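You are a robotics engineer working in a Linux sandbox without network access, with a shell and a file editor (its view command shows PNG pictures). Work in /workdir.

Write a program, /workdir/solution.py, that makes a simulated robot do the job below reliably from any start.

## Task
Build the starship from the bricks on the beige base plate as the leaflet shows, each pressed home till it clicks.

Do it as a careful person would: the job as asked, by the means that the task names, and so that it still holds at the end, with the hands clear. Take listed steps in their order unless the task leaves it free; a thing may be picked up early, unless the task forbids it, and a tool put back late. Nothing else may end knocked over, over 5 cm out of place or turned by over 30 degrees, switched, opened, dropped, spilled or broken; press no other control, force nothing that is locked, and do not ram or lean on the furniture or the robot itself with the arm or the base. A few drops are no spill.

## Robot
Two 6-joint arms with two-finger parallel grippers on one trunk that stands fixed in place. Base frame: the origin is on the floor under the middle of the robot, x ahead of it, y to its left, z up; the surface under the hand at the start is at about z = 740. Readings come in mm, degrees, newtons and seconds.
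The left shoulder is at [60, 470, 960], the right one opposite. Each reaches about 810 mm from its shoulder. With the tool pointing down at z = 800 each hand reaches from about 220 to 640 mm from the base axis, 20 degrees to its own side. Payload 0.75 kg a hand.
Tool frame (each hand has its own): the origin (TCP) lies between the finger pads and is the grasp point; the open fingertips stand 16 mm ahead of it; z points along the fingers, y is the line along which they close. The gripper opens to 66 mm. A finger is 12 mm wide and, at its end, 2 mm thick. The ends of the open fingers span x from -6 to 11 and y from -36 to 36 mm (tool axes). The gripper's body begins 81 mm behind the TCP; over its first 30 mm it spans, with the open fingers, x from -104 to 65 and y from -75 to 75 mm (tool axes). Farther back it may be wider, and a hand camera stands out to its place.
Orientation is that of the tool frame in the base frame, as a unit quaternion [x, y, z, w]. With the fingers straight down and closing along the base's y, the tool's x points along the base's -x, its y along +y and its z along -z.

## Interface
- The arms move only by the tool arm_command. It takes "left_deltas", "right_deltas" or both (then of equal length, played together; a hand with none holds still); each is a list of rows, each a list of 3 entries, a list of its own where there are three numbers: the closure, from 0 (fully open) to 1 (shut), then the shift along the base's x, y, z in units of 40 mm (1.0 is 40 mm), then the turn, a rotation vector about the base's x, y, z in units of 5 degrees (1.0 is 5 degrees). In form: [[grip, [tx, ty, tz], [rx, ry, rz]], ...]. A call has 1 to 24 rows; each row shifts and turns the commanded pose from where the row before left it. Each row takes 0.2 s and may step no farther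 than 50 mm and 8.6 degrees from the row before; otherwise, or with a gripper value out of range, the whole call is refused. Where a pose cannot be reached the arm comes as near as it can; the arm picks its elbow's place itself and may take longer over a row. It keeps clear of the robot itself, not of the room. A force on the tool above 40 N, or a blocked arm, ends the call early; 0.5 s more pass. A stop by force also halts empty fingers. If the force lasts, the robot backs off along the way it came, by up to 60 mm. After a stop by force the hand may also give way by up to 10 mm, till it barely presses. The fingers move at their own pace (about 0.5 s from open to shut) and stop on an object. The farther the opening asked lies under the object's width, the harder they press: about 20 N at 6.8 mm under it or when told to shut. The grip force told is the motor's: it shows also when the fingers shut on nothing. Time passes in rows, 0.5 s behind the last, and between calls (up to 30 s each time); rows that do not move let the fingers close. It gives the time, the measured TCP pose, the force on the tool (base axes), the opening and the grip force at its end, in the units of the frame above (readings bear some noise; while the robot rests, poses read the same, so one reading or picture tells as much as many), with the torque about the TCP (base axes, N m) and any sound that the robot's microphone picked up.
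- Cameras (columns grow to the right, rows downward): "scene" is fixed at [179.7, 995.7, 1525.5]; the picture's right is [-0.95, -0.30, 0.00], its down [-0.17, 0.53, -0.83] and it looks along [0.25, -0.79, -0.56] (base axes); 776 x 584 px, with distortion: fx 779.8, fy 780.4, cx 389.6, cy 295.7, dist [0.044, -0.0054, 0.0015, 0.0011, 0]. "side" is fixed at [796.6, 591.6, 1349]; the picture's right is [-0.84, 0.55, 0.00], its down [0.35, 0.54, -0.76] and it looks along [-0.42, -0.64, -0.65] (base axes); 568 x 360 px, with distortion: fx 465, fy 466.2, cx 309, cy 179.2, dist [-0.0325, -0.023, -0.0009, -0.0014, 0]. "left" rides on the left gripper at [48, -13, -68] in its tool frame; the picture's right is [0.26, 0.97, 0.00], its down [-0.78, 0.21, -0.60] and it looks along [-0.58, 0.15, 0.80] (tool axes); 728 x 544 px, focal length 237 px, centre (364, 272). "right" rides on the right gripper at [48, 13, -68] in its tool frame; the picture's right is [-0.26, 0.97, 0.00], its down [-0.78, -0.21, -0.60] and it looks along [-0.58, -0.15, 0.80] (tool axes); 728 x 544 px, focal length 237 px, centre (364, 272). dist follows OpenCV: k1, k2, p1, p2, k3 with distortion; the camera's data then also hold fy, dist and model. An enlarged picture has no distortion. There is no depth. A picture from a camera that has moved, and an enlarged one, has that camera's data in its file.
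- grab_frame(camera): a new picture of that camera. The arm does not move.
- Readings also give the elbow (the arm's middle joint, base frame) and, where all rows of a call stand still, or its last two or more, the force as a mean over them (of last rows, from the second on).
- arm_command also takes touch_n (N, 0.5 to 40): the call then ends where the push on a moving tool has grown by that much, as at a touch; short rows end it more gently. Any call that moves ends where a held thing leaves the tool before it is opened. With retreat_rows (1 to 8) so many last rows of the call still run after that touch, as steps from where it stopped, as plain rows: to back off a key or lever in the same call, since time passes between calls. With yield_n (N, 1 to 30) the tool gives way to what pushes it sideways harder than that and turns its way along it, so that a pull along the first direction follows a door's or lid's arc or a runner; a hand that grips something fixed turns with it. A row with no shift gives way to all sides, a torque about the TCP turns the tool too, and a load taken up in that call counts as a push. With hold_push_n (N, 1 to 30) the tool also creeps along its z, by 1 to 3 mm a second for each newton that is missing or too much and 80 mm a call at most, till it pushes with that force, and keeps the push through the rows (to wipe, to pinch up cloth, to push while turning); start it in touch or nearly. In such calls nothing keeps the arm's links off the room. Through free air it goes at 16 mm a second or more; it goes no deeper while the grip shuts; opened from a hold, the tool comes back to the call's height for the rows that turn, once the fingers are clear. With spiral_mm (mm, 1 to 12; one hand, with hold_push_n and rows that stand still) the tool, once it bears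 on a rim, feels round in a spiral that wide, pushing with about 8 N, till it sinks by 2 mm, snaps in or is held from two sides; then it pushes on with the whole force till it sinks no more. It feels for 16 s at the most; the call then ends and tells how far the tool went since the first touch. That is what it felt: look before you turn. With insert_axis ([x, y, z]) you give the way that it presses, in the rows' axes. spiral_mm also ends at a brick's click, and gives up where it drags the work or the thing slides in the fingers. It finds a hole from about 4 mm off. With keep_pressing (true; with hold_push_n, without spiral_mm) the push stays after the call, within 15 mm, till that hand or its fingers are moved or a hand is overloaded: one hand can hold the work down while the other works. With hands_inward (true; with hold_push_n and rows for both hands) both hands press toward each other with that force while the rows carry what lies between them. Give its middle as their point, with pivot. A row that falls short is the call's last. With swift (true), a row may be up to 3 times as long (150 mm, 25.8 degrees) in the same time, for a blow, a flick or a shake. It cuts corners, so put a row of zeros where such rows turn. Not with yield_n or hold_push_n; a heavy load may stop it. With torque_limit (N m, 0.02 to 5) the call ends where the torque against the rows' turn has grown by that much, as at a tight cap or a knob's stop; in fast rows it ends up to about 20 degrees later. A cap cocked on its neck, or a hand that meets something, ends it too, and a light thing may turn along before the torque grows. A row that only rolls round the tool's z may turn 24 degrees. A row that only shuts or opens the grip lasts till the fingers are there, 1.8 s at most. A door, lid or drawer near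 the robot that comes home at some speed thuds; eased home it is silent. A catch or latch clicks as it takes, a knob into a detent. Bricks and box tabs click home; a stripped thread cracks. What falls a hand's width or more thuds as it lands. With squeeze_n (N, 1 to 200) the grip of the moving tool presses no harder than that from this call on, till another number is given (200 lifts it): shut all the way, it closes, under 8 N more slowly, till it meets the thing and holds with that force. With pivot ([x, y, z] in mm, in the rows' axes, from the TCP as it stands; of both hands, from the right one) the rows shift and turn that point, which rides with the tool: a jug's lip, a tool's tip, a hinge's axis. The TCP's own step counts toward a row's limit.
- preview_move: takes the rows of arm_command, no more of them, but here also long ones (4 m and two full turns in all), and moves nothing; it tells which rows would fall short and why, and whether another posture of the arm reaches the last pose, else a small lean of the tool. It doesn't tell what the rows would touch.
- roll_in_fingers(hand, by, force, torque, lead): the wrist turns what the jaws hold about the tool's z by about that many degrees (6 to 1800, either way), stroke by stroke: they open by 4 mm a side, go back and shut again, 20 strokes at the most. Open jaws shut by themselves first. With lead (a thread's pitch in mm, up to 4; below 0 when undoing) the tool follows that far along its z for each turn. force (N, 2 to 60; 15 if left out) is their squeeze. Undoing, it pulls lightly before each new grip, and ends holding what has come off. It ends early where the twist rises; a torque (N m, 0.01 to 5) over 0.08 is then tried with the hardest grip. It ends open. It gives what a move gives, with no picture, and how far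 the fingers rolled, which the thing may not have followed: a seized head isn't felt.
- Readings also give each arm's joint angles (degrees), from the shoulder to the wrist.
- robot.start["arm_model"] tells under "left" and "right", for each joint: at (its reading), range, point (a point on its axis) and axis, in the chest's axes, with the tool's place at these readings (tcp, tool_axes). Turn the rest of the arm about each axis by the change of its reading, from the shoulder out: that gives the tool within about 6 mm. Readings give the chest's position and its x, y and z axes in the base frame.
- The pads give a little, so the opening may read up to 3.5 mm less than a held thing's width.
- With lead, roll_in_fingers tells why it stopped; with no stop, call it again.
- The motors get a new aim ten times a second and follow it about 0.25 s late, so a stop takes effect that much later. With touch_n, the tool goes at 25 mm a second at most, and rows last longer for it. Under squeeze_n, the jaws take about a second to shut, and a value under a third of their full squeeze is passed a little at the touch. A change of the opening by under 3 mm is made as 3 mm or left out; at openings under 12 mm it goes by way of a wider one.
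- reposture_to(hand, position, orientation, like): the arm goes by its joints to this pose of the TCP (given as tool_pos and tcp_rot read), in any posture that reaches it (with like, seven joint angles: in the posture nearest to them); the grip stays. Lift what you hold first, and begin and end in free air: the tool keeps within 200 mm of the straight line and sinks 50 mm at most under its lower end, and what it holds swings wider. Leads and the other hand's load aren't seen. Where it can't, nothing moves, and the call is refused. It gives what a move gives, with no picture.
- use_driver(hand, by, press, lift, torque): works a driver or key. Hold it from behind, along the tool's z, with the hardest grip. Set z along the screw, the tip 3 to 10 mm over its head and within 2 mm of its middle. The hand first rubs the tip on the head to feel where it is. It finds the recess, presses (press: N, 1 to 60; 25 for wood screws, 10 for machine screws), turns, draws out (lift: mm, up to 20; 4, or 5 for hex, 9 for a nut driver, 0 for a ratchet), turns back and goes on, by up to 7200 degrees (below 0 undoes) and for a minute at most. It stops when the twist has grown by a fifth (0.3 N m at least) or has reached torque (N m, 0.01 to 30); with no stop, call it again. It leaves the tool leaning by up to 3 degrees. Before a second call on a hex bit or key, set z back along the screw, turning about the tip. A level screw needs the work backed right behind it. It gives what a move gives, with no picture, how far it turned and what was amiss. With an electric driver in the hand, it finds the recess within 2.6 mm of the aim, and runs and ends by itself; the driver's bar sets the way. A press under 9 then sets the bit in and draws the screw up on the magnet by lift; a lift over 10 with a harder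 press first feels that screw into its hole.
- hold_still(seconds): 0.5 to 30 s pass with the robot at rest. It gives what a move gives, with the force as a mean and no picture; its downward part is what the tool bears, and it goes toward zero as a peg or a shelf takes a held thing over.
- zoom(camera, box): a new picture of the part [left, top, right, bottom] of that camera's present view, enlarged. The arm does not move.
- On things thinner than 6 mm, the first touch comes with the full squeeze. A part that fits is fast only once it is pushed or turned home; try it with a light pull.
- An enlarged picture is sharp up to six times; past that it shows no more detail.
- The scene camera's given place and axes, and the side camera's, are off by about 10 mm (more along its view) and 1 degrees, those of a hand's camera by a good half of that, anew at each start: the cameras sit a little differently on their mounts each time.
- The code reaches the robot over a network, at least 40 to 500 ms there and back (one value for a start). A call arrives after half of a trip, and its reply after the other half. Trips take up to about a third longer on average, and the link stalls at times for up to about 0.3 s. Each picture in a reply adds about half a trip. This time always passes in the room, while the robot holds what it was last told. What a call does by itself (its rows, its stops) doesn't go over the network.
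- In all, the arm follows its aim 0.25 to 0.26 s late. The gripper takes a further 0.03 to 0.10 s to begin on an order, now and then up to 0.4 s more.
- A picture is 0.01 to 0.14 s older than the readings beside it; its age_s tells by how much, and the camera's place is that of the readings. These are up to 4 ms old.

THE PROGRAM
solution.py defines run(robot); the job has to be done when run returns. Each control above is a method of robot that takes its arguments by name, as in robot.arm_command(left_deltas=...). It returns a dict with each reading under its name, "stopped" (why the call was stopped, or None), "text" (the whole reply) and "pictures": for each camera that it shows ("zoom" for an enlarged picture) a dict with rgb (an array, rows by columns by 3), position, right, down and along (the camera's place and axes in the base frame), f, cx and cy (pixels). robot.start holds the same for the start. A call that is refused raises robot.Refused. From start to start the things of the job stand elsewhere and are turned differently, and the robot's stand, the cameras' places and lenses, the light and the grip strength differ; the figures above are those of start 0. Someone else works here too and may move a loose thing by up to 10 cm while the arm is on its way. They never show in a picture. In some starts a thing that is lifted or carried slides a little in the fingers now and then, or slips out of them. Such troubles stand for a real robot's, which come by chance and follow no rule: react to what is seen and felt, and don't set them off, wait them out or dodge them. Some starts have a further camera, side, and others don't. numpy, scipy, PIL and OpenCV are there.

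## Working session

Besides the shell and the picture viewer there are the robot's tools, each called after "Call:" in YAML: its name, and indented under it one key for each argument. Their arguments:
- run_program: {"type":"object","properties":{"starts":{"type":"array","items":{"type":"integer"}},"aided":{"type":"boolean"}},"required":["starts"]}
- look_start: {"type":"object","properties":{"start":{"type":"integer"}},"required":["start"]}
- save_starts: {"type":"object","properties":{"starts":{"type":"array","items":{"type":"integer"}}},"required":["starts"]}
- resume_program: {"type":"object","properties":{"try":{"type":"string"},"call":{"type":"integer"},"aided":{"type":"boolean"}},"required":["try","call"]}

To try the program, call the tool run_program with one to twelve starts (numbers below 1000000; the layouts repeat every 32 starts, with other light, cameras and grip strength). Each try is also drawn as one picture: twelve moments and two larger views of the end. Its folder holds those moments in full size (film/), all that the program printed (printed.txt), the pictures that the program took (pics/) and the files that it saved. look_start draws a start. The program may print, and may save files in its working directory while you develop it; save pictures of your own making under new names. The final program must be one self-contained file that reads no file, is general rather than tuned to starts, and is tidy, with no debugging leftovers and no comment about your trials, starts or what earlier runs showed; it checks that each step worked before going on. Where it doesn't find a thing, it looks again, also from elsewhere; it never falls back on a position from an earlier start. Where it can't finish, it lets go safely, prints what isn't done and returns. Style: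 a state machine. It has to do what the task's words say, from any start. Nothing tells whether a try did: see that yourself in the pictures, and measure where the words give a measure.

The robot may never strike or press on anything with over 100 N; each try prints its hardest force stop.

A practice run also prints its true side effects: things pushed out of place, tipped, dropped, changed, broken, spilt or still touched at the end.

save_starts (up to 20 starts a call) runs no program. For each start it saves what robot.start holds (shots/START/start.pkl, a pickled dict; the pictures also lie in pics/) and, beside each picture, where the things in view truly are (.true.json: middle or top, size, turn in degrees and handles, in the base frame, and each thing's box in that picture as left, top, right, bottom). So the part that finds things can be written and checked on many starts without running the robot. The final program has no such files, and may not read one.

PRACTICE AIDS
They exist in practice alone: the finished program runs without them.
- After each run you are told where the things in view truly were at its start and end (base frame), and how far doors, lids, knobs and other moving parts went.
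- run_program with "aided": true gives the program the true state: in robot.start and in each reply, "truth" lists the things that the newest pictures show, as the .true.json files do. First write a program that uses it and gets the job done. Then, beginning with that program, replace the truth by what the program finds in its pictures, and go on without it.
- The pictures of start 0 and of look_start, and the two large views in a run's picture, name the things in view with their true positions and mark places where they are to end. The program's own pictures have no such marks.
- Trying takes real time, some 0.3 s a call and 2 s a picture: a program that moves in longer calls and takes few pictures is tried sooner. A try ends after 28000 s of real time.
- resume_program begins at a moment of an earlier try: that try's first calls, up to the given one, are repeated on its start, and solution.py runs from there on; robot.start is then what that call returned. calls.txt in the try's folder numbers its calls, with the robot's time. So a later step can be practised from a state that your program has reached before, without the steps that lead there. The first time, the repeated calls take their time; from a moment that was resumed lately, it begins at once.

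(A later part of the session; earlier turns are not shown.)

```bash
cd /workdir; sed -n 290,545p src/h_build.py; cat dev/guard.py dev/timing.py
```

```text
        scene, searches, place = self.scene, self.tries["search"], self.last_place
        doubtful = [brick for brick in scene.bricks if searches in (3, 5) or scene.surplus(brick) > 0]
        scene.bricks = [brick for brick in scene.bricks if brick not in doubtful]
        self.spots = [brick.pose[:3, 3] for brick in doubtful] + [place] * (place is not None)
        self.cells = CELLS
        if searches == 1:
            self.cells = [cell for cell in CELLS if place is not None and (np.abs(cell - place)[:2] < (170, 240)).all()]
        self.use(self.nearest_arm(scene.plate[:3, 3]))
        picture = self.find_plate()
        if picture is not None:
            self.spots += scene.strays(picture)
        return self.survey

    # ---- States: taking a brick ----

    def choose(self):
        """Picks the easiest part of the step that is due, unless another brick has to be moved first."""
        scene, self.last_place = self.scene, None
        left = [part for part in LEAFLET if part not in scene.built]
        if not left or not self.again("choose", 25):
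            return self.finish
        options = [(brick, part) for part in left for brick in scene.bricks
                   if part.step == left[0].step and same_kind(brick, part)]
        strays = [brick for brick in scene.bricks if scene.on_plate(brick)]
        if strays:
            options = [option for option in options if strays == [option[0]]] or [(brick, None) for brick in strays]
        plans = [plan for plan in itertools.starmap(self.planner.picking, options) if plan.cost < np.inf]
        if not plans or scene.surplus(plans[0].brick) > 0 and self.tries["search"] < 1:
            return self.search
        self.plan = min(plans, key=lambda plan: plan.cost + 0.3 * (plan.arm is not self.arm) + 30 * max(0.75 - plan.brick.share, 0))
        if self.plan.cramped and self.again("clear", 3):
            plans = [self.planner.picking(brick, None) for brick in scene.neighbours(self.plan.brick)]
            self.plan = min([plan for plan in plans if plan.cost < np.inf and not plan.cramped],
                            key=lambda plan: plan.cost, default=self.plan)
        self.tries["inspect"] = 0
        return self.inspect

    def inspect(self):
        """Makes sure of the brick from just above it, and plans the grip anew."""
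        plan, place = self.plan, self.plan.brick.pose[:3, 3]
        self.use(plan.arm)
        self.arm.set_opening(min(max(plan.opening, 44.0), FULL_OPENING))
        self.travel(backed_off(plan.brick.pose @ plan.askew, 32))
        brick = self.note_brick(self.arm.look(around(place, 42, 42)), place, 16, plan.brick)
        if brick is None:
            return self.search
        if not same_kind(brick, plan.brick) or self.scene.on_plate(brick) != self.scene.on_plate(plan.brick):
            return self.choose
        self.plan = self.planner.picking(brick, plan.part, self.arm)
        if self.plan.cost == np.inf or self.plan.cramped > plan.cramped:
            return self.choose
        change = difference(brick.pose @ self.plan.askew, plan.brick.pose @ plan.askew)
        if self.plan.arm is self.arm and np.linalg.norm(change[3:]) < 20:
            return self.grasp
        return self.inspect if self.again("inspect", 3) else self.choose

    def grasp(self):
        plan, arm, brick = self.plan, self.arm, self.plan.brick
        seen = shifted(brick.pose, self.correction)
        arm.glide(backed_off(seen @ plan.askew, 28), pause=0)
        arm.move_fingers(min(plan.opening, FULL_OPENING))
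        for height in (13.0, 1.0):
            arm.glide(backed_off(seen @ plan.askew, height), stride=5)
            fit = fit_brick(arm.look(apply(seen, 1.6 * brick.shape.corners)).unmasked(), brick, seen, arm.fingers())
            if fit.share < 0.4:
                return self.missed
            seen = pose(seen[:3, :3], fit.pose[:3, 3])
        arm.settle(seen @ plan.askew, TIPS, np.array([2.0, 2.0, 0.9, 3, 3, 5]), rounds=5)
        arm.move_fingers(0.0)
        if arm.opening < 7:
            return self.missed
        self.held, self.correction = inverse(plan.held), inverse(arm.tool) @ seen
        self.scene.bricks.remove(brick)
        arm.loaded = True
        return self.weigh

    def missed(self):
        plan = self.plan
        plan.brick.failed.append(plan.brick.pose @ plan.askew)
        self.let_go(plan.opening)
        return self.note_released()

    def weigh(self):
        """Lifts the brick, sees how it sits in the fingers, and decides whether it can be pressed on like that."""
        plan, arm, brick = self.plan, self.arm, self.plan.brick
        taken_at = arm.tool
        arm.glide(shifted(taken_at, Z * 28), stride=7)
        if not self.measure_hold([self.held, self.correction]):
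            arm.glide(taken_at, stride=7)
            return self.missed
        if plan.part is None:
            return self.set_down
        cost, self.cell = (column[0] for column in self.planner.placing(arm, inverse(self.held)[None], plan.part))
        if cost > SET_DOWN and cost > self.planner.setting_down(arm, brick, self.held, plan.part)[0]:
            return self.set_down
        self.clicks, self.tries["land"], self.tries["press"], self.tries["tamp"] = arm.clicks, 0, 0, 0
        return self.approach

    def set_down(self):
        """Puts the brick on a free spot, turned so that it is easier to take from there."""
        arm, brick = self.arm, self.plan.brick
        target = self.planner.setting_down(arm, brick, self.held, self.plan.part)[1]
        self.travel(shifted(target, Z * 14))
        arm.glide(shifted(target, -Z), stride=4, learn=False)
        brick.pose = arm.tool @ self.held
        self.let_go(arm.opening + 12)
        brick.pose = self.scene.fallen(brick)
        return self.note_released()

    def dropped(self):
        """The brick has left the fingers: it is looked for below them."""
        self.last_place = self.scene.on_ground(apply(self.arm.tool, self.held[:3, 3]))
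        self.let_go(RELEASE_OPENING)
        self.tries["search"] = 0
        return self.search

    # ---- States: pressing it on ----

    def approach(self):
        self.touched_at = None
        self.corner = self.planner.low_corners(self.arm, self.held, self.plan.part, self.cell)[0]
        if self.again("land", 10):
            self.travel(self.over_cell(26, 2.0))
            if self.watch(wide=True):
                return self.land
            if self.find_plate() is not None and self.tries["land"] < 3:
                return self.approach
        return self.set_down

    def land(self):
        """Comes down leaning, so that the low corner dips between the studs a little outside its place."""
        arm, self.touched_at, self.tries["hook"] = self.arm, None, 0
        if not self.again("land", 10):
            return self.set_down
        clear = 1.1 + 1.6 * np.abs(self.scene.away_from_neighbour(self.plan.part) @ self.cell[:3, :2])
        if self.seat.height < 14:
            arm.glide_through([shifted(arm.tool, Z * 6), self.over_cell(16, clear)], stride=6, pause=1)
        arm.glide(self.over_cell(8, clear), stride=4)
        arm.glide_through([self.over_cell(4, clear), self.over_cell(-1.2, np.minimum(clear, 1.4))], stride=2.7, learn=False)
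        return self.hook if self.watch() else self.approach

    def hook(self):
        """Draws the low corner in against its stud; if it hasn't dipped, it is first moved over the gap."""
        pivot = pivot_of(self.plan.brick.shape, self.corner)
        offset = self.seat.offset(pivot)
        outward, dipped = offset[:2] * self.corner, offset[2] < DIPPED
        if dipped and np.abs(outward + 0.05).max() < 0.45 + 0.13 * self.tries["hook"]:
            return self.level
        if offset[2] > 4.5 or np.abs(outward).max() > 4.5 or not self.again("hook", 5):
            return self.land
        goal = np.minimum(outward, 0) - 0.9 if dipped and outward.min() > -0.6 else 0.9
        self.arm.slide(apply(self.held, pivot), (self.scene.plate @ self.cell)[:3, :2] @ ((goal - outward) * self.corner))
        return self.hook if self.watch() else self.approach

    def level(self):
        """Rights the brick about its low corner under a light load, and twists it if the studs don't enter."""
        arm, shape = self.arm, self.plan.brick.shape
        arm.glide_through([self.over_cell(-3.0, -0.5, lean) for lean in np.linspace(1, 0, 7)], learn=False)
        for twists_left in (2, 1, 0):
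            if not self.watch():
                return self.approach
            if self.seat.misfit(ENGAGED) < 0.45 and abs(self.seat.yaw) < 1.3 and self.seat.height < 1.5:
                return self.press
            if self.seat.misfit(STUD_HEIGHT) > 1.1 or self.seat.height > 3:
                break
            if twists_left:
                arm.wiggle(apply(self.held, BOTTOM), Z * (6 - 0.7 * shape.length), -Z * self.seat.yaw)
        return self.press if self.seat.misfit(ENGAGED) < 0.45 and self.seat.height < 2 else self.land

    def press(self):
        """Rocks the brick under a growing force, till it clicks or slides in the fingers."""
        arm, held, point = self.arm, self.held, apply(self.held, BOTTOM)
        for force in (15, 22, 28, 33):
            arm.push(force, point, pause=0)
            if arm.clicks == self.clicks:
                arm.wiggle(point, 3 * (arm.tool @ self.held)[:3, 0])
            if arm.clicks > self.clicks or not self.watch():
                break
            if self.seat.height > 1.3 and (force > 15 or self.seat.misfit(STUD_HEIGHT) > 0.6):
                arm.push(2, point)
                return self.land
            if np.linalg.norm(difference(self.held, held)[:3]) > 1.0:
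                break
        arm.push(2, point)
        return self.release

    def release(self):
        """Lets go; if the plate has wandered and the brick is fast, it first slides the plate back by the brick."""
        arm, scene, shape = self.arm, self.scene, self.plan.brick.shape
        drift = difference(self.home, scene.plate) * (1, 1, 0, 0, 0, 1)
        if arm.clicks > self.clicks and (np.linalg.norm(drift[:2]) > 12 or abs(drift[5]) > 7):
            on_hand = inverse(arm.tool) @ scene.plate
            arm.glide(nudged(scene.plate, drift) @ inverse(on_hand), stride=3, learn=False)
            scene.plate = arm.tool @ on_hand
        self.plan.brick.pose = arm.tool @ self.held
        self.let_go(RELEASE_OPENING + 2 * (shape.form == "round"))
        return self.verify

    def verify(self):
        """A part is done when it has clicked and is seen in its place."""
        arm, scene, brick = self.arm, self.scene, self.plan.brick
        picture = arm.look(apply(scene.plate, PLATE_CORNERS))
        if not self.track(picture.without([apply(brick.pose, brick.shape.extremes)], 1.0), scene.plate):
            picture = self.find_plate()
            if picture is None:
                return self.finish
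        fit = fit_brick(picture, brick, scene.plate @ self.cell, scene.blockers())
        self.seat = Seat(scene.plate @ self.cell, fit.pose, picture.eye)
        in_place = fit.share > 0.4 and self.seat.misfit(0.5) < 1.5 and abs(self.seat.yaw) < 6 and self.seat.tilt < 8
        if in_place and arm.clicks > self.clicks:
            scene.built.append(self.plan.part)
            self.tries.clear()
            return self.choose
        if in_place and self.again("tamp", 2):
            return self.tamp
        return self.note_released()

    def tamp(self):
        """Presses on the top of the brick with the fingertips."""
        arm, shape = self.arm, self.plan.brick.shape
        rotation = inverse(self.held)[:3, :3]
        corners = np.array([[x, 0, TIP] for x in TIP_X])
        share = np.clip(0.5 + np.diff(corners @ rotation.T, axis=0)[0, 2] / -3, 0, 1)
        point = corners[0] + share * (corners[1] - corners[0])
        top = np.r_[shape.studs.mean(0), HEIGHT / 2 + STUD_HEIGHT + ENGAGED]
        target = self.scene.plate @ self.cell @ pose(rotation, top - rotation @ point)
        arm.move_fingers(6.4)
        arm.glide(shifted(target, Z * 6), stride=8)
        arm.settle(shifted(target, Z * 4), point, np.array([1.5, 1.2, 2.5, 3, 3, 5]), rounds=4)
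        arm.glide(shifted(target, -Z * 2), stride=3, learn=False)
        for force in (24, 31, 37, 46):
            if not arm.push(force, point) or arm.clicks > self.clicks:
                break
        arm.push(0, point, pause=0)
        self.plan.brick.pose = self.scene.plate @ self.cell
        arm.glide(shifted(target, Z * 34), stride=10, learn=False)
        arm.move_fingers(44.0)
        return self.verify

    def finish(self):
        """Puts down what is held, takes the hands away and tells what is not done."""
        if self.arm.loaded:
            self.set_down()
        self.park()
        for part in LEAFLET:
            if part not in self.scene.built:
                print(f"Not done: {part}.")


def run(robot):
    Builder(robot).run()

# ---- development only: abort guards ----
TIME_LIMIT = 1700
PROGRESS = [0, 0]
@wrap_(Builder, 'find_plate')
def _(inner, self):
    r = inner(self)
    if r is None: raise RuntimeError('plate lost')
    return r
@wrap_(Builder, 'again')
def _(inner, self, name, limit):
    t, n = self.arm.reply['time'], len(self.scene.built)
    if n > PROGRESS[0]: PROGRESS[:] = n, t
    if t - PROGRESS[1] > (300 if n else 560): raise RuntimeError('no progress')
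    return inner(self, name, limit)

# ---- development only: real time by kind of call ----
REAL = Counter()
class Timed:
    def __init__(self, robot): self.__dict__['r'] = robot
    def __getattr__(self, name):
        f = getattr(self.r, name)
        if name not in ('zoom', 'arm_command', 'reposture_to', 'hold_still'): return f
        def g(**k):
            t = time.time(); r = f(**k); REAL[name] += time.time() - t; REAL[name + '#'] += 1; return r
        return g
_run = run
def run(robot):
    log('started', time.strftime('%H:%M:%S')); _run(Timed(robot)); log({k: round(v) for k, v in REAL.items()}, 'cpu', round(time.process_time()), time.strftime('%H:%M:%S'))
```

```bash
cd /workdir; cat dev/trace.py dev/summ.py dev/lab.py dev/see.py dev/env.py dev/smoke.py dev/ident1.py
```

```text
# ---- development only: logging ----
import pickle, time, traceback
np.set_printoptions(precision=1, suppress=True, linewidth=220)
LOG = open('log.txt', 'w'); PICS = []; T0 = time.time(); CALLS = [0]; TAG = ['']; B = [None]; STATS = Counter()
STOP_AFTER = 99
def log(*a):
    print('[%d]' % CALLS[0], *a, file=LOG); LOG.flush()
def wrap_(cls, name):
    def deco(f):
        inner = getattr(cls, name)
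        def g(self, *a, **k): return f(inner, self, *a, **k)
        g.__name__ = name; setattr(cls, name, g)
    return deco
def bname(b): return '%s %s' % (b.colour, b.shape.name)
def tilt_of(T): return np.degrees(np.arctan2(-T[2, 0], -T[2, 2]))
def scene_state():
    b = B[0]; s = b.scene
    return dict(plate=s.plate, built=[LEAFLET.index(p) for p in s.built], bricks=[(k.colour, k.shape.name, k.pose) for k in s.bricks], held=b.held, cell=b.cell, loaded=b.arm.loaded,
                brick=b.plan and (b.plan.brick.colour, b.plan.brick.shape.name, b.plan.brick.pose))
@wrap_(Arm, 'zoom')
def _(inner, self, box):
    p = inner(self, box)
    PICS.append(dict(n=CALLS[0], side=self.side, focal=p.focal, centre=p.centre, camera=p.camera, tool=self.tool, opening=self.opening,
                     joints=self.joints.copy(), offsets=self.offsets.copy(), mount=self.mount.copy(), tag=TAG[0], before=scene_state()))
    return p
@wrap_(Arm, 'note')
def _(inner, self, reply):
    if reply is not self.robot.start: CALLS[0] += 1
    inner(self, reply)
    if reply.get('heard'): log('     HEARD', reply['heard'])
    if reply.get('stopped'): log('     STOPPED', reply['stopped'][:110]); STATS['stop'] += 1
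    extra = {k: v for k, v in reply.items() if not k.startswith(('left', 'right', 'chest', 'text', 'time', 'truth', 'pictures', 'arm_model', 'heard', 'stop')) and v}
    if extra: log('     reply', str(extra)[:300])
    for line in reply.get('text', '').split('\n'):
        key = ''.join(c for c in line[:40] if c.isalpha())
        if key not in SEEN or 'short' in line or 'reach' in line: SEEN.add(key); log('     text', line[:200])
SEEN = set()
@wrap_(Arm, 'travel')
def _(inner, self, target, *a):
    r = inner(self, target, *a); m = self.miss(target, TIPS)
    if np.linalg.norm(m[:3]) > 6 or np.linalg.norm(m[3:]) > 3: log('     travel miss', m, 'joints', self.joints.round())
    return r
@wrap_(Arm, 'settle')
def _(inner, self, target, point, *a, **k):
    n = CALLS[0]; r = inner(self, target, point, *a, **k); log('   settle', r, CALLS[0] - n, self.miss(target, point)); return r
@wrap_(Arm, 'push')
def _(inner, self, force, *a, **k):
    r = inner(self, force, *a, **k); log('   push', force, 'F', self.reading('force')); return r
@wrap_(Arm, 'slide')
def _(inner, self, point, shift):
    j, P = self.joints, apply(self.tool, point); r = inner(self, point, shift); b = B[0]; C = (b.scene.plate @ b.cell)[:3, :3] * np.r_[b.corner, 1]
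    log('      slide meant', (shift @ C)[:2], 'got', (apply(self.tool, point) - P) @ C, 'joints', np.int32(100 * (self.joints - j))); return r
MOVES = []
@wrap_(Arm, 'follow')
def _(inner, self, path, **kw):
    start, st = self.joints.copy(), self.slack.state.copy(); r = inner(self, path, **kw)
    MOVES.append(dict(n=CALLS[0], side=self.side, start=start, path=np.array(path), aim=self.aim.copy(), end=self.joints.copy(), kw=kw, ok=r, slack=st, tag=TAG[0], F=self.reading('force'), loaded=self.loaded)); return r
@wrap_(Planner, 'low_corners')
def _(inner, self, arm, held, part, cell):
    r = inner(self, arm, held, part, cell); T = self.scene.plate @ cell @ inverse(held)
    log('   corners', [tuple(map(int, c)) for c in r], 'tilt %d heading %d bearing %d' % (tilt_of(T), heading_of(-T[:3, 0]), arm.chain.bearing(T[:3, 3])), 'J', arm.joints_for(T).round(), 'away', (self.scene.away_from_neighbour(part) @ cell[:3, :2]).round()); return r
@wrap_(Arm, 'calibrate_camera')
def _(inner, self):
    r = inner(self); log('   camera', r, difference(self.mount, self.told_mount)); return r
@wrap_(Scene, 'identify')
def _(inner, self, picture, spot, reach, known=None, leaning=()):
    t = time.process_time(); r = inner(self, picture, spot, reach, known, leaning); m = next(m for m in PICS[::-1] if m['camera'] is picture.camera and m['centre'][0] == picture.centre[0] and m['focal'] == picture.focal)
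    m.update(spot=spot, reach=reach, found=r and (r.colour, r.shape.name, r.pose))
    log('   id', m['n'], spot.round(), 'none' if r is None else '%s %.2f %s down %s' % (bname(r), r.share, r.pose[:3, 3] - spot, -r.pose[2, :3]), '%.1fs' % (time.process_time() - t))
    return r
@wrap_(Builder, 'track')
def _(inner, self, picture, guess):
    old = self.scene.plate; r = inner(self, picture, guess); f = rate_pose(picture, self.scene.parts(), self.scene.plate)
    d = difference(self.scene.plate @ self.cell, old @ self.cell); d[:3] = d[:3] @ ((old @ self.cell)[:3, :3] * np.r_[self.corner, 1])
    PICS[-1].update(plate=self.scene.plate); TRACK[0] = 'pl %.2f %.2f %s' % (f.share, f.outline, d[[0, 1, 2, 5]]) + (' LOST' * (not r))
    return r
TRACK = ['']
@wrap_(Builder, 'measure_hold')
def _(inner, self, guesses=(), blockers=()):
    old = self.held; r = inner(self, guesses, blockers); PICS[-1].update(fit=self.arm.tool @ self.held); d = difference(self.held, old)
    if guesses or not r or np.abs(d).max() > 0: log('   hold', r, '%.2f' % self.plan.brick.share, d, 'y %.2f' % self.held[1, 3], 'w', self.arm.opening, self.arm.reading('grip_force'))
    return r
@wrap_(Seat, '__init__')
def _(inner, s, place, where, eye):
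    inner(s, place, where, eye); b = B[0]; PICS[-1].update(fit=where); o = s.offset(pivot_of(b.plan.brick.shape, b.corner)) * np.r_[b.corner, 1]
    log('   %-8s out [%.2f %.2f] h %.2f' % (TAG[0], *o), 'rot', turn_of(s.pose[:3, :3]), 'mid h %.2f mis %.2f' % (s.height, s.misfit(1.0)) if s.tilt < 6 else '', 'b %.2f' % b.plan.brick.share, TRACK[0], 'Fz', b.arm.reading('force')[2])
@wrap_(Builder, 'find_plate')
def _(inner, self):
    old = self.scene.plate; r = inner(self); log('   find_plate', r is not None, difference(self.scene.plate, old)); return r
@wrap_(Planner, 'setting_down')
def _(inner, self, arm, *a):
    r = inner(self, arm, *a); log('   setting_down %.1f' % r[0], r[1][:3, 3].round(), 'tilt %d heading %d' % (tilt_of(r[1]), heading_of(-r[1][:3, 0]))); return r
def traced(name):
    @wrap_(Builder, name)
    def _(inner, self):
        B[0] = self; TAG[0] = name; STATS[name] += 1; p = self.plan; info = ''
        if name in ('inspect', 'grasp'):
            T = p.brick.pose @ p.askew
            info = '%s for %s at %s: %s cost %.1f%s tilt %d heading %d twist %d opening %d' % (bname(p.brick), p.part and p.part.step, p.brick.pose[:3, 3].round(), p.arm.side, p.cost, '!' * int(p.cramped), tilt_of(T), heading_of(-T[:3, 0]), np.linalg.norm(difference(p.held, p.askew)[3:]), p.opening)
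            if name == 'grasp': info += ' corr %s' % self.correction
        if name == 'approach': info = 'cost %.1f' % self.planner.placing(self.arm, inverse(self.held)[None], p.part)[0][0]
        if name == 'choose':
            info = 'built %d, loose %d' % (len(self.scene.built), len(self.scene.bricks))
            if self.home is not None: info += ' drift %s' % difference(self.scene.plate, self.home)[[0, 1, 5]]
            if len(self.scene.built) >= STOP_AFTER: return self.finish
        if name == 'survey': info = '%s %s' % (self.arms[0].offsets, self.arms[1].offsets)
        if name not in ('hook', 'level', 'press', 'verify', 'weigh'): log(name.upper(), 't=%d' % self.arm.reply['time'], info)
        r = inner(self)
        if name == 'lay_out':
            log('   home', difference(self.home, self.scene.plate), 'cost %.1f' % self.planner.plate_cost(self.home), 'missing', [bname(p) for p in LEAFLET if sum(same_kind(p, b) for b in self.scene.bricks) < sum(same_kind(p, q) for q in LEAFLET)])
            s = self.scene; pickle.dump((s.board, s.rim, s.clutter, s.ground, s.board_corners), open('scene.pkl', 'wb'))
        return r
for name_ in 'calibrate_cameras calibrate_arms survey identify lay_out search choose inspect grasp missed weigh set_down dropped approach land hook level press release verify tamp finish'.split(): traced(name_)
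import builtins
def print(*a, **k):
    if str(a[0]).startswith('Not done'): STATS['not done'] += 1
    else: builtins.print(*a, **k)
def run(robot):
    b = Builder(robot); B[0] = b
    try: b.run()
    except Exception: log(traceback.format_exc()); print('CRASH', traceback.format_exc()[-300:])
    finally:
        pickle.dump(PICS, open('pics.pkl', 'wb')); pickle.dump(MOVES, open('moves.pkl', 'wb'))
        line = 'built %d t=%d real=%d ' % (len(b.scene.built), b.arm.reply['time'], time.time() - T0) + ' '.join('%s=%d' % (k, STATS[k]) for k in 'grasp missed set_down dropped search land hook level press tamp stop'.split())
        log(line); print(line)
"""summ.py RUN_START... : one line for each grasp"""
import re,sys,glob
def lines(run): return [l.rstrip() for l in open('/workdir/runs/%s/log.txt'%run)]
def summary(run):
    out=[];cur=None;t=0
    for l in lines(run):
        m=re.match(r'\[(\d+)\] +(.*)',l)
        if not m: continue
        n,s=int(m[1]),m[2]; k=s.split(' ')[0]
        if (x:=re.search(r' t=(\d+)',s)): t=int(x[1])
        if k=='GRASP':
            x=re.search(r't=\d+ (.*) for (\w+) at .*: (\w)\w* cost (\S+) tilt (\S+) heading \S+ twist (\d+)',s)
            cur=['%4d t%4d %-15s %2s %s c%-4s t%-3s%s'%(n,t,x[1].replace('dark grey','dk').replace(' slope','S'),x[2][:2],x[3],x[4],x[5],' tw'+x[6] if x[6]!='0' else '')]; out.append(cur)
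        elif k in('SEARCH','LAY_OUT','FINISH'): cur=['%4d t%4d %s'%(n,t,k)]; out.append(cur)
        elif cur is None: continue
        elif k=='corners': cur.append('T'+re.search(r'tilt (\S+)',s)[1])
        elif k=='LAND': cur.append(' L')
        elif k=='slide': cur.append('h')
        elif k=='level': cur.append('v')
        elif k=='push' and float(s.split()[1])>3: cur.append(' '+s.split()[1])
        elif k=='HEARD': cur.append('*' if 'click' in s else '{%s}'%s[6:])
        elif k=='STOPPED': cur.append('!')
        elif k=='hold' and 'False' in s: cur.append('(nohold)')
        elif 'LOST' in s: cur.append('(LOST)')
        elif k=='verify': cur.append(' |%s|'%(re.search(r'mid h (\S+)',s) or [0,'tilted'])[1])
        elif k in('TAMP','SET_DOWN','MISSED','DROPPED') or k.isupper() and k not in('CHOOSE','INSPECT','APPROACH','RELEASE','SURVEY','IDENTIFY'): cur.append(' '+k)
        elif k=='home': cur.append(' '+s[s.index('cost'):])
    return [''.join(c[:1]+[' ']+c[1:]) for c in out]
if __name__=='__main__':
    for pat in sys.argv[1:]:
        for f in sorted(glob.glob('/workdir/runs/'+pat)):
            run=f.split('/')[-1]; w=re.findall(r'hold True.* w \S+ (\S+)','\n'.join(lines(run))); print('==',run,'grip',w[:1]); print('\n'.join(summary(run)))
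"""labelled identification pictures from runs"""
from env import *
def kind_of(n):
    if 'base' in n: return None
    colour = next((c for c in ('dark grey', 'grey', 'white', 'red', 'black', 'blue') if c in n),None)
    if colour is None: return None
    shape = 'round' if 'round' in n else next(s for s, w in (('2x2', 'by-two'), ('2x3', 'by-three'), ('2x4', 'by-four'), ('2x6', 'by-six')) if w in n) + ' slope' * ('slope' in n)
    return colour,shape
def bricks_of(s): return [(kind_of(t['name']),np.array(t['centre']),t) for t in truth(s%32) if kind_of(t['name'])]
def sightings(pattern):
    for folder in sorted(glob.glob('/workdir/runs/'+pattern)):
        if not os.path.exists(folder+'/pics.pkl'): continue
        s=int(folder.split('start')[1]); T=bricks_of(s)
        for m in run_pics(folder):
            if 'spot' in m and 'file' in m:
                m['run']=os.path.basename(folder); P=m['found'][2][:3,3] if m.get('found') else m['spot']
                k,c,t=min(T,key=lambda e:np.linalg.norm(e[1][:2]-P[:2])); d=np.linalg.norm(c[:2]-P[:2])
                m['true']=(k,c,t) if d<(13 if m.get('found') else 24) else None
                yield m
if __name__=='__main__':
    for pat in sys.argv[1:]:
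        C=Counter((m['tag'],bool(m.get('found')),bool(m['true'])) for m in sightings(pat)); print(pat,dict(C))
"""see.py RUN_START n1 n2 ... : pictures of a run with the fits drawn in"""
from env import *
def parts_of(m): return [(PLATE,np.eye(4))]+[(LEAFLET[k].shape,LEAFLET[k].cell) for k in m['before']['built']]
def overlay(m,plain=False):
    p=picture_of(m); im=np.clip(p.rgb[...,::-1],0,255).astype(np.uint8).copy()
    if plain: return im
    if 'plate' in m: draw(p,parts_of(m),m['plate'],im,(255,255,0))
    if 'fit' in m: draw(p.unmasked(),[(SHAPES[m['before']['brick'][1]],np.eye(4))],m['fit'],im)
    if m.get('found'): draw(p,[(SHAPES[m['found'][1]],np.eye(4))],m['found'][2],im)
    if 'spot' in m: cv2.circle(im,tuple(np.int32(p.project(m['spot']))),4,(0,255,255),1)
    return im
def metas(name): return {m['n']:m for m in run_pics('/workdir/runs/'+name)}
if __name__=='__main__':
    ims=[];L=[]; plain='-p' in sys.argv; cols=3; scale=0.66
    for a in sys.argv[1:]:
        if a.startswith('-c'): cols=int(a[2:]); scale=min(1,2/cols)
        elif a=='-p': pass
        elif '_' in a: M=metas(a); run=a
        else: m=M[int(a)]; ims.append(overlay(m,plain)); L.append('%s %s %s'%(run.split('start')[1],a,m['tag']))
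    mont(ims,'/tmp/v.png',cols,scale,L)
import glob, pickle, json, time, sys, os
for _f in sorted(glob.glob('/workdir/src/*.py')): exec(compile(open(_f).read(),_f,'exec'))
from data import load
from mont import mont
from truth import truth
np.set_printoptions(precision=2,suppress=True,linewidth=170)
def campose(c):
    return pose(Rotation.from_matrix(np.array([c['right'],c['down'],c['along']]).T).as_matrix(),c['position'])
def pic_of(e):
    c=e['cam']; return Picture(cv2.imread(e['file'])[...,::-1].copy(),c['f'],(c['cx']-0.5,c['cy']-0.5),campose(c))
def reading(e):
    h=e['side']; return pose(Rotation.from_quat(e['last'][h+'_tcp_rot']).as_matrix(),e['last'][h+'_tool_pos'])
def draw(pic,parts,where,im=None,col=(255,0,255),blockers=(),gain=1):
    if im is None: im=np.clip(np.float32(pic.rgb[...,::-1])*gain,0,255).astype(np.uint8).copy()
    P=visible_edges(pic,parts,where,blockers)[0]
    for u in pic.project(apply(where,P)):
        x,y=np.round(u).astype(int)
        if 0<=x<im.shape[1] and 0<=y<im.shape[0]: im[y,x]=col; im[y,min(x+1,im.shape[1]-1)]=col
    return im
def run_pics(folder):
    metas=pickle.load(open(folder+'/pics.pkl','rb')); files=sorted(glob.glob(folder+'/pics/*_zoom.png'),key=lambda f:int(os.path.basename(f).split('_')[0]))
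    for m,f in zip(metas,files): m['file']=f
    return metas
def picture_of(m):
    p=Picture(brightened(cv2.imread(m['file'])[...,::-1]),m['focal'],m['centre'],m['camera'])
    return p.without([apply(m["tool"],finger_corners(m["opening"],k,65.0)) for k in (-1,1)],0.5)
    for side in (-1,1):
        c=p.project(apply(m['tool'],finger_corners(m['opening'],side,45.0))); o=cv2.convexHull(np.int32(c.clip(-9999,9999)))
        cv2.fillConvexPoly(p.free,o,0); cv2.polylines(p.free,[o],True,0,int(p.focal/60)+1)
    return p
def fingers_of(m): return [(Solid(finger_corners(m['opening'],s,45.0),spacing=99),m['tool'],0.5) for s in (-1,1)]
def shape_named(n):
    return next(s for s in SHAPES.values() if s.form+str(s.length)==n)
import pickle,os,sys,types
os.chdir('/tmp'); src=open('/workdir/solution.py').read(); m=types.ModuleType('s'); sys.modules['s']=m; exec(compile(src,'s','exec'),m.__dict__); globals().update({k:v for k,v in m.__dict__.items() if k[:2]!='__'})
st=pickle.load(open('/workdir/shots/6/start.pkl','rb'))
class R:
    start=st; t=0
    class Refused(Exception): pass
    def arm_command(self,**k): R.t+=0.1; return dict(st,stopped=None,time=R.t)
    reposture_to=arm_command
    def zoom(self,camera,box): return dict(pictures={'zoom':st['pictures'][camera]},time=R.t)
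b=Builder(R()); B[0]=b; b.scene.plate=pose(None,(460,100,752.2)); b.cell=LEAFLET[1].cell; b.held=inverse(pose(tool_rotation(0),(0,0,14))); b.scene.built=[LEAFLET[0]]; b.corner=CORNERS[0]
b.plan=Plan(b.arm,Brick('white',SHAPES['2x4'],np.eye(4)),LEAFLET[1],None,None,0,0,False); b.arm.loaded=True; b.home=b.scene.plate
print(b.watch(), b.watch(True), b.measure_hold([b.held,b.held])); b.arm.loaded=False
b.spots=[np.array([400.,200,752]),np.array([450.,250,752])]; print(b.identify().__name__, b.choose().__name__); print(open('/tmp/log.txt').read()[-500:])
from lab import *
import itertools
sc=Scene(); sc.plate=np.eye(4)
for run,ns in (('027_start24',(67,77,80,87,84,63)),):
    for m in sightings(run):
        if m['n'] in ns:
            p=picture_of(m)
            for leaning in ((),[SHAPES['2x2 slope']]):
                t=time.time(); b=sc.identify(p,m['spot'],20,None,leaning); print(m['n'],b and (b.colour,b.shape.name,round(b.share,2),-b.pose[2,:3]),'%.1fs'%(time.time()-t))
                if b: break
```

```bash
cd /workdir; python3 dev/summ.py 028_start5 028_start6 028_start24 028_start3
```

```text
== 028_start5 grip ['33.2']
  93 t 222 LAY_OUT  cost 3.0 missing []
  96 t 259 dk 2x4           2 r c4.5  t15  T13 Lhv 15 22* |0.04|
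 134 t 322 dk 2x4           2 r c4.8  t15  T15 Lhhv 15 22* |-0.48|
 171 t 383 white 2x3S       3 r c12.7 t-24 T-26 Lhhhhh Lhhhhh Lhhhhh Lhhv 15 22 |0.18| TAMP 24 31 37! 46 |-0.68| TAMP 24 31 37! 46 |-0.28|
 294 t 570 SEARCH 
 322 t 645 white 2x3S       3 r c7.9  t14  T12(LOST)
== 028_start6 grip ['33.0']
  93 t 172 LAY_OUT  cost 3.6 missing []
  97 t 213 dk 2x4           2 r c2.9  t4   T4 Lhv 15 22* |0.30|
 132 t 256 dk 2x4           2 r c7.2  t15  T14 Lhhv 15 22* |1.34|
 170 t 298 white 2x3S       3 r c10.0 t-19 T-19 Lhv 15* |-0.74|
 201 t 340 white 2x4        4 r c0.5  t0   T0 Lhv 15 22* |0.05|
 236 t 381 white 2x4        4 r c8.3  t15  T15 Lhv 15 22* 28 |0.06|
 273 t 421 red 2x2S         5 r c1.9  t5   T3 Lhhv* 15 |-0.25|
 312 t 468 red 2x2S         5 l c10.0 t20  T18 Lhhv* 15 |0.12|
 348 t 514 SEARCH 
 369 t 557 grey 2x6         6 r c1.4  t5   T4 Lhv 15 22* |0.01|
 405 t 603 grey 2x6         6 l c7.6  t19  T18 Lhhhv 15 22* |-0.01|
 449 t 659 white 2x3        7 r c7.1  t10  T9 Lhhv 15 22* |1.26|
 488 t 709 black 2x2        7 l c11.7 t0    SET_DOWN
 506 t 740 black 2x2        7 r c5.7  t10  T9 Lhv 15 22 Lhv 15* |0.68|
 560 t 806 white 2x2S       8 l c12.1 t0    SET_DOWN
 578 t 837 white 2x2S       8 r c6.5  t20  T18 Lhv 15* |0.47|
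 609 t 878 black round      9 r c1.8  t0   T0 Lhv 15* |0.75|
 642 t 921 black round      9 l c5.8  t9   T9 Lhv 15* |0.89|
 673 t 961 red 2x4         10 l c9.2  t0    SET_DOWN
 692 t 996 red 2x4         10 r c4.4  t14  T14 Lhhv 15 22* |0.21|
 731 t1046 blue 2x2S       11 l c20.9 t35  tw14  SET_DOWN
 750 t1078 blue 2x2S       11 r c5.1  t15  T14 Lhv 15* |1.04|
 782 t1122 red 2x2S        12 l c7.5  t0    SET_DOWN
 802 t1158 red 2x2S        12 r c3.2  t9   T9 Lhv 15* |0.60|
 832 t1195 red 2x2S        12 r c26.6 t30  tw29  SET_DOWN
 851 t1229 red 2x2S        12 l c6.8  t14  T15 Lhv 15* |0.94|
 882 t1270 white 2x3S      13 l c9.4  t0    SET_DOWN
 901 t1304 white 2x3S      13 r c4.5  t14  T14 Lhv 15 22 |0.65| TAMP 24 31! 37 |0.87| TAMP 24 31! 37 |0.90|
 965 t1376 white 2x3S      13 r c2.4  t4   T4(LOST)
== 028_start24 grip ['33.0']
  93 t 178 LAY_OUT  cost 2.1 missing []
  96 t 208 dk 2x4           2 r c5.9  t14  T16 Lhhv 15 22* |0.03|
 135 t 256 dk 2x4           2 r c10.9 t-5   SET_DOWN
 151 t 281 dk 2x4           2 r c4.5  t14  T14 Lhhhhhv 15 22* |0.64|
 198 t 334 white 2x3S       3 r c9.1  t20  T19 Lhv 15 22* |2.28|
 232 t 376 white 2x4        4 r c0.9  t0   T0 Lhv 15 22* 28 |-0.11|
 270 t 418 white 2x4        4 r c1.6  t4   T4 Lhhhv 15 22* |-0.19|
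 311 t 468 red 2x2S         5 r c4.4  t10  T8 Lhhhhh Lhv 15* |-0.59|
 362 t 531 red 2x2S         5 r c6.6  t-13  SET_DOWN
 378 t 557 red 2x2S         5 r c3.2  t9   T10 Lhhhv 15* |-0.27|
 415 t 604 grey 2x6         6 r c1.6  t0   T0 Lhv 15{pop} 22* |-0.38|
 453 t 656 grey 2x6         6 l c11.3 t14   SET_DOWN
 473 t 692 grey 2x6         6 r c2.5  t0   T0 Lhv 15 22 |0.09| TAMP 24* 31 |-0.43|
 524 t 753 white 2x3        7 r c3.1  t10  T9 Lhv 15 22* |0.84|
 562 t 803 black 2x2        7 l c10.0 t0    SET_DOWN
 584 t 839 black 2x2        7 r c4.3  t10  T10 Lhv 15* |1.18|
 617 t 883 white 2x2S       8 l c12.4 t15   SET_DOWN
 635 t 915 white 2x2S       8 r c4.6  t14  T14 Lhv 15* |1.44|
 667 t 958 black round      9 r c2.1  t4   T5 Lhhv 15* |1.61|
 703 t1005 black round      9 l c9.5  t0    SET_DOWN
 721 t1038 black round      9 r c2.9  t0   T0 Lhv 15 |0.80| TAMP* 24 |0.51|
 765 t1097 red 2x4         10 l c8.0  t0    SET_DOWN
 785 t1131 red 2x4         10 r c1.6  t4   T4 Lhv 15 22 |0.14| TAMP 24 31 37*! 46 |0.05|
 840 t1198 blue 2x2S       11 l c10.1 t0    SET_DOWN
 863 t1236 blue 2x2S       11 r c3.5  t10  T10 Lhhv 15* |0.62|
 896 t1279 red 2x2S        12 r c7.5  t0    SET_DOWN
 916 t1313 red 2x2S        12 r c1.2  t0   T0 Lhv 15* |0.35|
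 948 t1357 red 2x2S        12 l c8.4  t0    SET_DOWN
 970 t1392 red 2x2S        12 r c2.5  t5   T5 Lhv* 15 |1.67|
1004 t1439 white 2x3S      13 l c9.2  t5    SET_DOWN
1022 t1472 white 2x3S      13 r c1.3  t4   T4 Lhv 15* 22 |2.15|
1054 t1509 FINISH 
== 028_start3 grip ['27.8']
 122 t 256 LAY_OUT  cost 1.6 missing ['dark grey 2x4', 'dark grey 2x4', 'red 2x2 slope', 'red 2x2 slope', 'red 2x2 slope', 'red 2x2 slope']
 125 t 293 dk 2x4           2 r c0.8  t0   T0 Lhv 15 22* |0.02|
 161 t 334 SEARCH 
 175 t 366 dk 2x4           2 r c3.2  t9   T10 Lhhv 15 22* |0.46|
 214 t 413 white 2x3S       3 r c6.9  t15  T13 Lhhv 15* |2.44|
 248 t 456 white 2x4        4 r c2.1  t0   T0 Lhv 15 22 |-0.22| TAMP* 24 |0.08|
 294 t 509 white 2x4        4 r c10.3 t14  tw14 T14 Lhhv 15 22 |0.46| TAMP 24* 31 |-0.40|
 346 t 570 red 2x2S         5 r c6.8  t-9  T-9 Lhhv 15* |-0.17|
 384 t 625 red 2x2S         5 l c11.0 t0    SET_DOWN
 404 t 660 red 2x2S         5 r c5.0  t15  T16 Lhhv* 15 |-0.58|
 440 t 705 grey 2x6         6 r c1.1  t0   T0 Lv 15 22{pop} |0.16| TAMP 24 31* 37 |0.06|
 486 t 763 SEARCH 
 522 t 836 grey 2x6         6 l c10.0 t0    SET_DOWN
 546 t 874 grey 2x6         6 r c4.1  t10  T9 Lhv 15 22{pop} |0.63| TAMP* 24 |-0.56|
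 595 t 933 white 2x3        7 r c2.7  t10  T10 Lhhv 15 22* |3.25|
 639 t 986 black 2x2        7 l c10.2 t0    SET_DOWN
 658 t1018 black 2x2        7 r c4.8  t5   T4 Lhv* 15{pop} |0.07|
 692 t1060 white 2x2S       8 r c4.0  t10  T9 Lhhhvvv 15* |0.31|
 738 t1127 black round      9 l c9.4  t0    SET_DOWN
 759 t1163 black round      9 r c4.1  t5   T4 Lhhv 15 22* |0.63|
 798 t1212 black round      9 r c58.6! t5   T4 Lhv 15 |0.61| TAMP 24 31 37*! 46 |0.89|
 847 t1276 red 2x4         10 l c12.7 t29   SET_DOWN
 865 t1308 red 2x4         10 r c2.0  t5   T5 Lh*v 15 |1.18|
 896 t1351 blue 2x2S       11 l c15.1 t30   SET_DOWN
 919 t1387 blue 2x2S       11 r c2.6  t10  T12 Lhhv 15* |0.74|
 959 t1438 red 2x2S        12 l c7.3  t0    SET_DOWN
 978 t1471 red 2x2S        12 r c1.0  t0   T0 Lhv* 15 |0.76|
1013 t1519 red 2x2S        12 l c15.8 t30   SET_DOWN
1032 t1553 red 2x2S        12 r c2.5  t4   T4 Lhhhv 15* |0.31|
1070 t1604 white 2x3S      13 l c7.7  t0    SET_DOWN
1089 t1637 white 2x3S      13 r c2.1  t5   T5 Lhhhhh Lhhhhh Lh
1148 t1701 FINISH  SET_DOWN
```

```bash
cd /workdir; grep -n "" runs/028_start5/log.txt | sed -n '/INSPECT.*white 2x3 slope for 3/,$p' | cut -d: -f2- | cut -c1-190 | head -90
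```

```text
[169] INSPECT t=377 white 2x3 slope for 3 at [ 288. -344.  745.]: right cost 12.6 tilt -25 heading 45 twist 0 opening 24
[171]    id 171 [ 288. -344.  745.] white 2x3 slope 0.80 [-0.5  1.8 -0.4] down [ 0. -0. -1.] 0.9s
[171] GRASP t=383 white 2x3 slope for 3 at [ 288. -342.  745.]: right cost 12.7 tilt -24 heading 46 twist 0 opening 24 corr [ 0.  -0.  -0.4]
[177]    settle True 0 [-0.5 -0.8 -0.7  0.   0.3  0. ]
[180]    hold True 0.74 [ 0.7  0.2  1.3  0.1 -1.6  0.1] y 0.24 w 14.6 32.9
[180]    setting_down 18.6 [387. -29. 769.] tilt -25 heading -59
[180] APPROACH t=397 cost 11.5
[180]    corners [(1, -1)] tilt -26 heading -110 bearing 44 J [ 41.  52.  68.  21.  36. 137.] away [1. 0.]
[182]      travel miss [ 0.7  0.1  6.5  0.3 -0.1  0.1] joints [ 40.  58.  49.  20.  59. 144.]
[184]    hold True 0.78 [-0.5 -0.   1.6  0.3 -1.9  0. ] y 0.23 w 14.6 33.2
[184]    approach out [1.91 1.14] h 17.98 rot [ 9.   9.5 -0. ]  b 0.78 pl 0.83 0.94 [-0.4 -0.1 -0.5  0.1] Fz 0.5
[184] LAND t=406 
[188]    hold True 0.79 [ 0.2  0.  -0.1  0.3  0.7  0.2] y 0.24 w 14.6 32.8
[188]    land     out [2.47 -0.46] h 3.00 rot [9.1 5.9 1.2]  b 0.79 pl 0.82 0.97 [ 1.7  0.7  0.  -1. ] Fz 4.8
[189]       slide meant [-1.6  1.4] got [-2.2  0.8 -1.3] joints [-18   0  18   4  17  -7]
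[191]    hold True 0.79 [ 0.1  0.  -0.   0.5  0.7  0.2] y 0.25 w 14.6 32.9
[191]    hook     out [1.49 0.58] h 1.96 rot [9.8 5.5 1.2]  b 0.79 pl 0.82 0.98 [-1.1 -0.3 -0.1 -0. ] Fz 3.7
[192]       slide meant [-0.6  0.3] got [-0.7 -0.1 -0.1] joints [ -8   0   0  14  21 -33]
[194]    hook     out [1.38 0.75] h 1.92 rot [9.9 5.7 1.3]  b 0.79 pl 0.82 0.98 [-0.6 -0.3 -0.1  0. ] Fz 4.3
[195]       slide meant [-0.5  0.1] got [-0.5  0.2 -0.1] joints [ -7   6 -12   7  23 -20]
[197]    hook     out [1.15 0.89] h 1.89 rot [10.   5.6  1.5]  b 0.79 pl 0.82 0.98 [-0.2  0.  -0.1  0. ] Fz 5.5
[198]       slide meant [-0.2  0. ] got [-0.7 -0.2 -0.1] joints [ -7   6 -13   8  35 -26]
[200]    hook     out [1.11 0.85] h 1.85 rot [10.2  5.8  1.8]  b 0.79 pl 0.82 0.98 [-0.7 -0.2 -0.1 -0.1] Fz 4.4
[201]       slide meant [-0.2  0. ] got [-1.2  0.1 -0.1] joints [-10  14 -33  -4  64 -13]
[203]    hook     out [0.51 1.36] h 1.71 rot [10.3  6.   2. ]  b 0.79 pl 0.82 0.97 [-0.6 -0.4  0.   0.1] Fz 5.4
[203] LAND t=431 
[208]    hold True 0.80 [ 0.3 -0.  -0.2 -0.9  2.9 -0.2] y 0.20 w 14.6 33.2
[208]    land     out [2.70 0.95] h 2.37 rot [ 7.9  3.7 -0.2]  b 0.80 pl 0.83 0.97 [ 2.2  0.9 -0.1 -0.1] Fz 7.5
[209]       slide meant [-1.8 -0.1] got [-0.6  0.9  0.4] joints [ -5   3 -20 -21  29   6]
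[211]    hook     out [3.66 2.70] h 2.63 rot [ 7.8  3.9 -0.3]  b 0.80 pl 0.84 0.97 [-1.6 -0.9  0.1  0.1] Fz 4.0
[212]       slide meant [-2.8 -1.8] got [-2.7 -1.7 -0.1] joints [ -8 -25  45  19  45 -30]
[214]    hook     out [2.83 2.37] h 2.52 rot [ 8.3  4.4 -0.1]  b 0.80 pl 0.83 0.98 [-1.9 -1.3 -0.1  0.1] Fz 4.7
[215]       slide meant [-1.9 -1.5] got [-2.3 -1.1 -0.1] joints [-10 -11  18  12  56 -28]
[217]    hook     out [2.62 2.44] h 2.47 rot [8.5 4.8 0.1]  b 0.80 pl 0.83 0.98 [-2.1 -1.1 -0.   0. ] Fz 3.7
[218]       slide meant [-1.7 -1.5] got [-2.  -0.7 -0.1] joints [ -9  -8  11   4  49 -15]
[220]    hold True 0.80 [ 0.  -0.   0.1  0.1  2.   0.3] y 0.17 w 14.6 33.0
[220]    hook     out [2.70 2.54] h 2.52 rot [ 9.1  3.1 -0.1]  b 0.80 pl 0.83 0.98 [-1.9 -0.7  0.  -0. ] Fz 5.8
[221]       slide meant [-1.8 -1.6] got [-1.8 -2.2 -0.4] joints [ 12  -3  -1 -28  69  -4]
[223]    hook     out [1.79 1.51] h 1.83 rot [9.2 3.8 0.3]  b 0.80 pl 0.84 0.99 [-0.9 -1.2  0.3  0.1] Fz 3.5
[223] LAND t=463 
[228]    hold True 0.79 [ 0.3  0.  -0.4  0.6  1.8  0.4] y 0.18 w 14.6 32.8
[228]    land     out [3.64 1.75] h 1.86 rot [ 9.8  4.5 -0.6]  b 0.79 pl 0.85 0.97 [ 0.6  0.5 -0.3 -0. ] Fz 9.8
[229]       slide meant [-2.7 -0.9] got [-2.  -0.2  0.2] joints [-11  35 -89  -9 141  -2]
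[231]    hook     out [3.05 2.25] h 2.10 rot [10.2  5.1 -0.5]  b 0.79 pl 0.85 0.98 [-1.4 -0.7 -0.   0.2] Fz 5.1
[232]       slide meant [-2.1 -1.4] got [-1.2  0.2  0. ] joints [ -3  20 -52 -22  76   5]
[234]    hook     out [1.74 2.27] h 1.97 rot [10.3  5.6 -0.3]  b 0.79 pl 0.85 0.99 [ 0.1  0.2  0.2 -0.1] Fz 7.4
[235]       slide meant [-0.8 -1.4] got [-0.8 -0.3 -0.2] joints [  0  42 -92 -16 106  27]
[237]    hold True 0.77 [ 0.2  0.  -0.2  0.2  1.9  0.6] y 0.20 w 14.6 33.4
[237]    hook     out [1.44 2.27] h 2.27 rot [11.   4.2 -0.9]  b 0.77 pl 0.85 0.99 [-0.2 -0.2  0.1  0. ] Fz 4.9
[238]       slide meant [-0.5 -1.4] got [-0.6 -0.7 -0.9] joints [  6  31 -53 -19  62  27]
[240]    hook     out [0.65 1.68] h 1.54 rot [11.   4.6 -0.9]  b 0.77 pl 0.85 0.98 [ 0.2 -0.1 -0.1 -0. ] Fz 6.5
[241]       slide meant [ 0.2 -0.8] got [ 0.7 -0.1 -0. ] joints [  6  25 -52 -11  29  27]
[243]    hook     out [1.60 1.43] h 1.50 rot [11.1  4.8 -0.9]  b 0.77 pl 0.85 0.99 [-0.2  0.1 -0.  -0. ] Fz 5.6
[243] LAND t=491 
[248]    land     out [3.29 1.36] h 1.16 rot [ 9.   6.3 -0.1]  b 0.77 pl 0.84 0.97 [ 0.2  0.3 -0.1 -0.1] Fz 8.5
[249]       slide meant [-4.2 -2.3] got [-5.4 -2.8  0. ] joints [ -7 -51  90   9  87  -9]
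[251]    hook     out [2.50 1.30] h 1.01 rot [ 9.7  7.3 -0.2]  b 0.77 pl 0.84 0.98 [-4.6 -2.6  0.2  0.2] Fz 4.0
[252]       slide meant [-3.4 -2.2] got [-4.2 -0.  -0.6] joints [-21  15 -28  -3 122  -1]
[254]    hook     out [-0.75 -0.31] h 0.29 rot [10.3  8.1 -0.4]  b 0.77 pl 0.85 0.99 [-1.   1.6  0.1  0.3] Fz 4.2
[257]    hold True 0.71 [-0.6 -0.   0.7 -1.  -2.3 -1.3] y 0.17 w 14.6 33.2
[257]    level    out [-0.30 0.08] h 0.92 rot [-1.6  1.7 -0.1] mid h 1.05 mis 0.30 b 0.71 pl 0.79 0.98 [1.4 1.1 0.2 0.8] Fz -1.9
[258]    push 15 F [-1.2, -0.3, 12.2]
[261]    hold True 0.72 [ 0.2 -0.2 -0.6  1.9  0.1  0.4] y -0.07 w 14.6 32.7
[261]    press    out [-0.33 -0.14] h 0.27 rot [0.4 2.3 0.1] mid h 0.66 mis 0.32 b 0.72 pl 0.80 0.97 [-2.6 -1.1 -0.5  0.6] Fz 12.2
[262]    push 22 F [3.9, 4.9, 20.0]
[265]    hold True 0.72 [ 0.6 -0.  -1.6  1.4  0.1  1.2] y -0.10 w 14.6 33.5
[265]    press    out [-0.26 -0.22] h 0.55 rot [ 1.9  2.7 -0.5] mid h 1.14 mis 0.38 b 0.72 pl 0.80 0.99 [-2.3 -1.2  0.1  0.4] Fz 18.7
[266]    push 2 F [2.5, 2.9, -0.7]
[266] RELEASE t=528 
[269]    verify   out [-0.57 -0.13] h -0.39 rot [0.4 3.4 0.3] mid h 0.18 mis 0.53 b 0.72 pl 0.79 0.92 [ 0.   0.2  0.5 -0. ] Fz -2.0
[269] TAMP t=532 
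[272]    settle True 1 [ 0.3  0.2  1.   0.1 -0.2 -0.1]
[274]    push 24 F [8.1, 7.5, 20.9]
[275]    push 31 F [9.9, 9.5, 27.9]
[276]    push 37 F [8.5, 8.1, 34.8]
[277]      STOPPED stopped in row 2 (right hand): the force on the tool passed its limit at 50 N (the readings are from after the
[277]      text stops so far: 1, the hardest at 50 N
[277]      text stopped in row 2 (right hand): the force on the tool passed its limit at 50 N (the readings are from after the stop); the commanded pose is now the measured one
[277]    push 46 F [0.1, -1.2, 3.9]
[278]    push 0 F [-2.2, -2.5, 1.7]
[281]    verify   out [-0.28 -0.12] h -1.00 rot [ 0.5  1.8 -0.1] mid h -0.68 mis 0.22 b 0.72 pl 0.79 0.91 [-2.2 -1.  -0.2 -0.1] Fz -2.3
[281] TAMP t=551 
[284]    settle True 1 [ 1.   0.6  0.7  0.2 -0.1 -0.3]
[286]    push 24 F [8.1, 8.4, 22.1]
[287]    push 31 F [8.0, 6.6, 29.9]
[288]    push 37 F [6.8, 7.5, 34.8]
[289]      STOPPED stopped in row 2 (right hand): the force on the tool passed its limit at 44 N (the readings are from after the
[289]    push 46 F [0.6, 0.3, 1.8]
[290]    push 0 F [1.1, 0.8, 1.3]
[293]    verify   out [-0.09 -0.04] h -0.27 rot [-0.2  0.  -0. ] mid h -0.28 mis 0.11 b 0.72 pl 0.78 0.90 [3.7 1.1 0.1 0. ] Fz -3.2
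```

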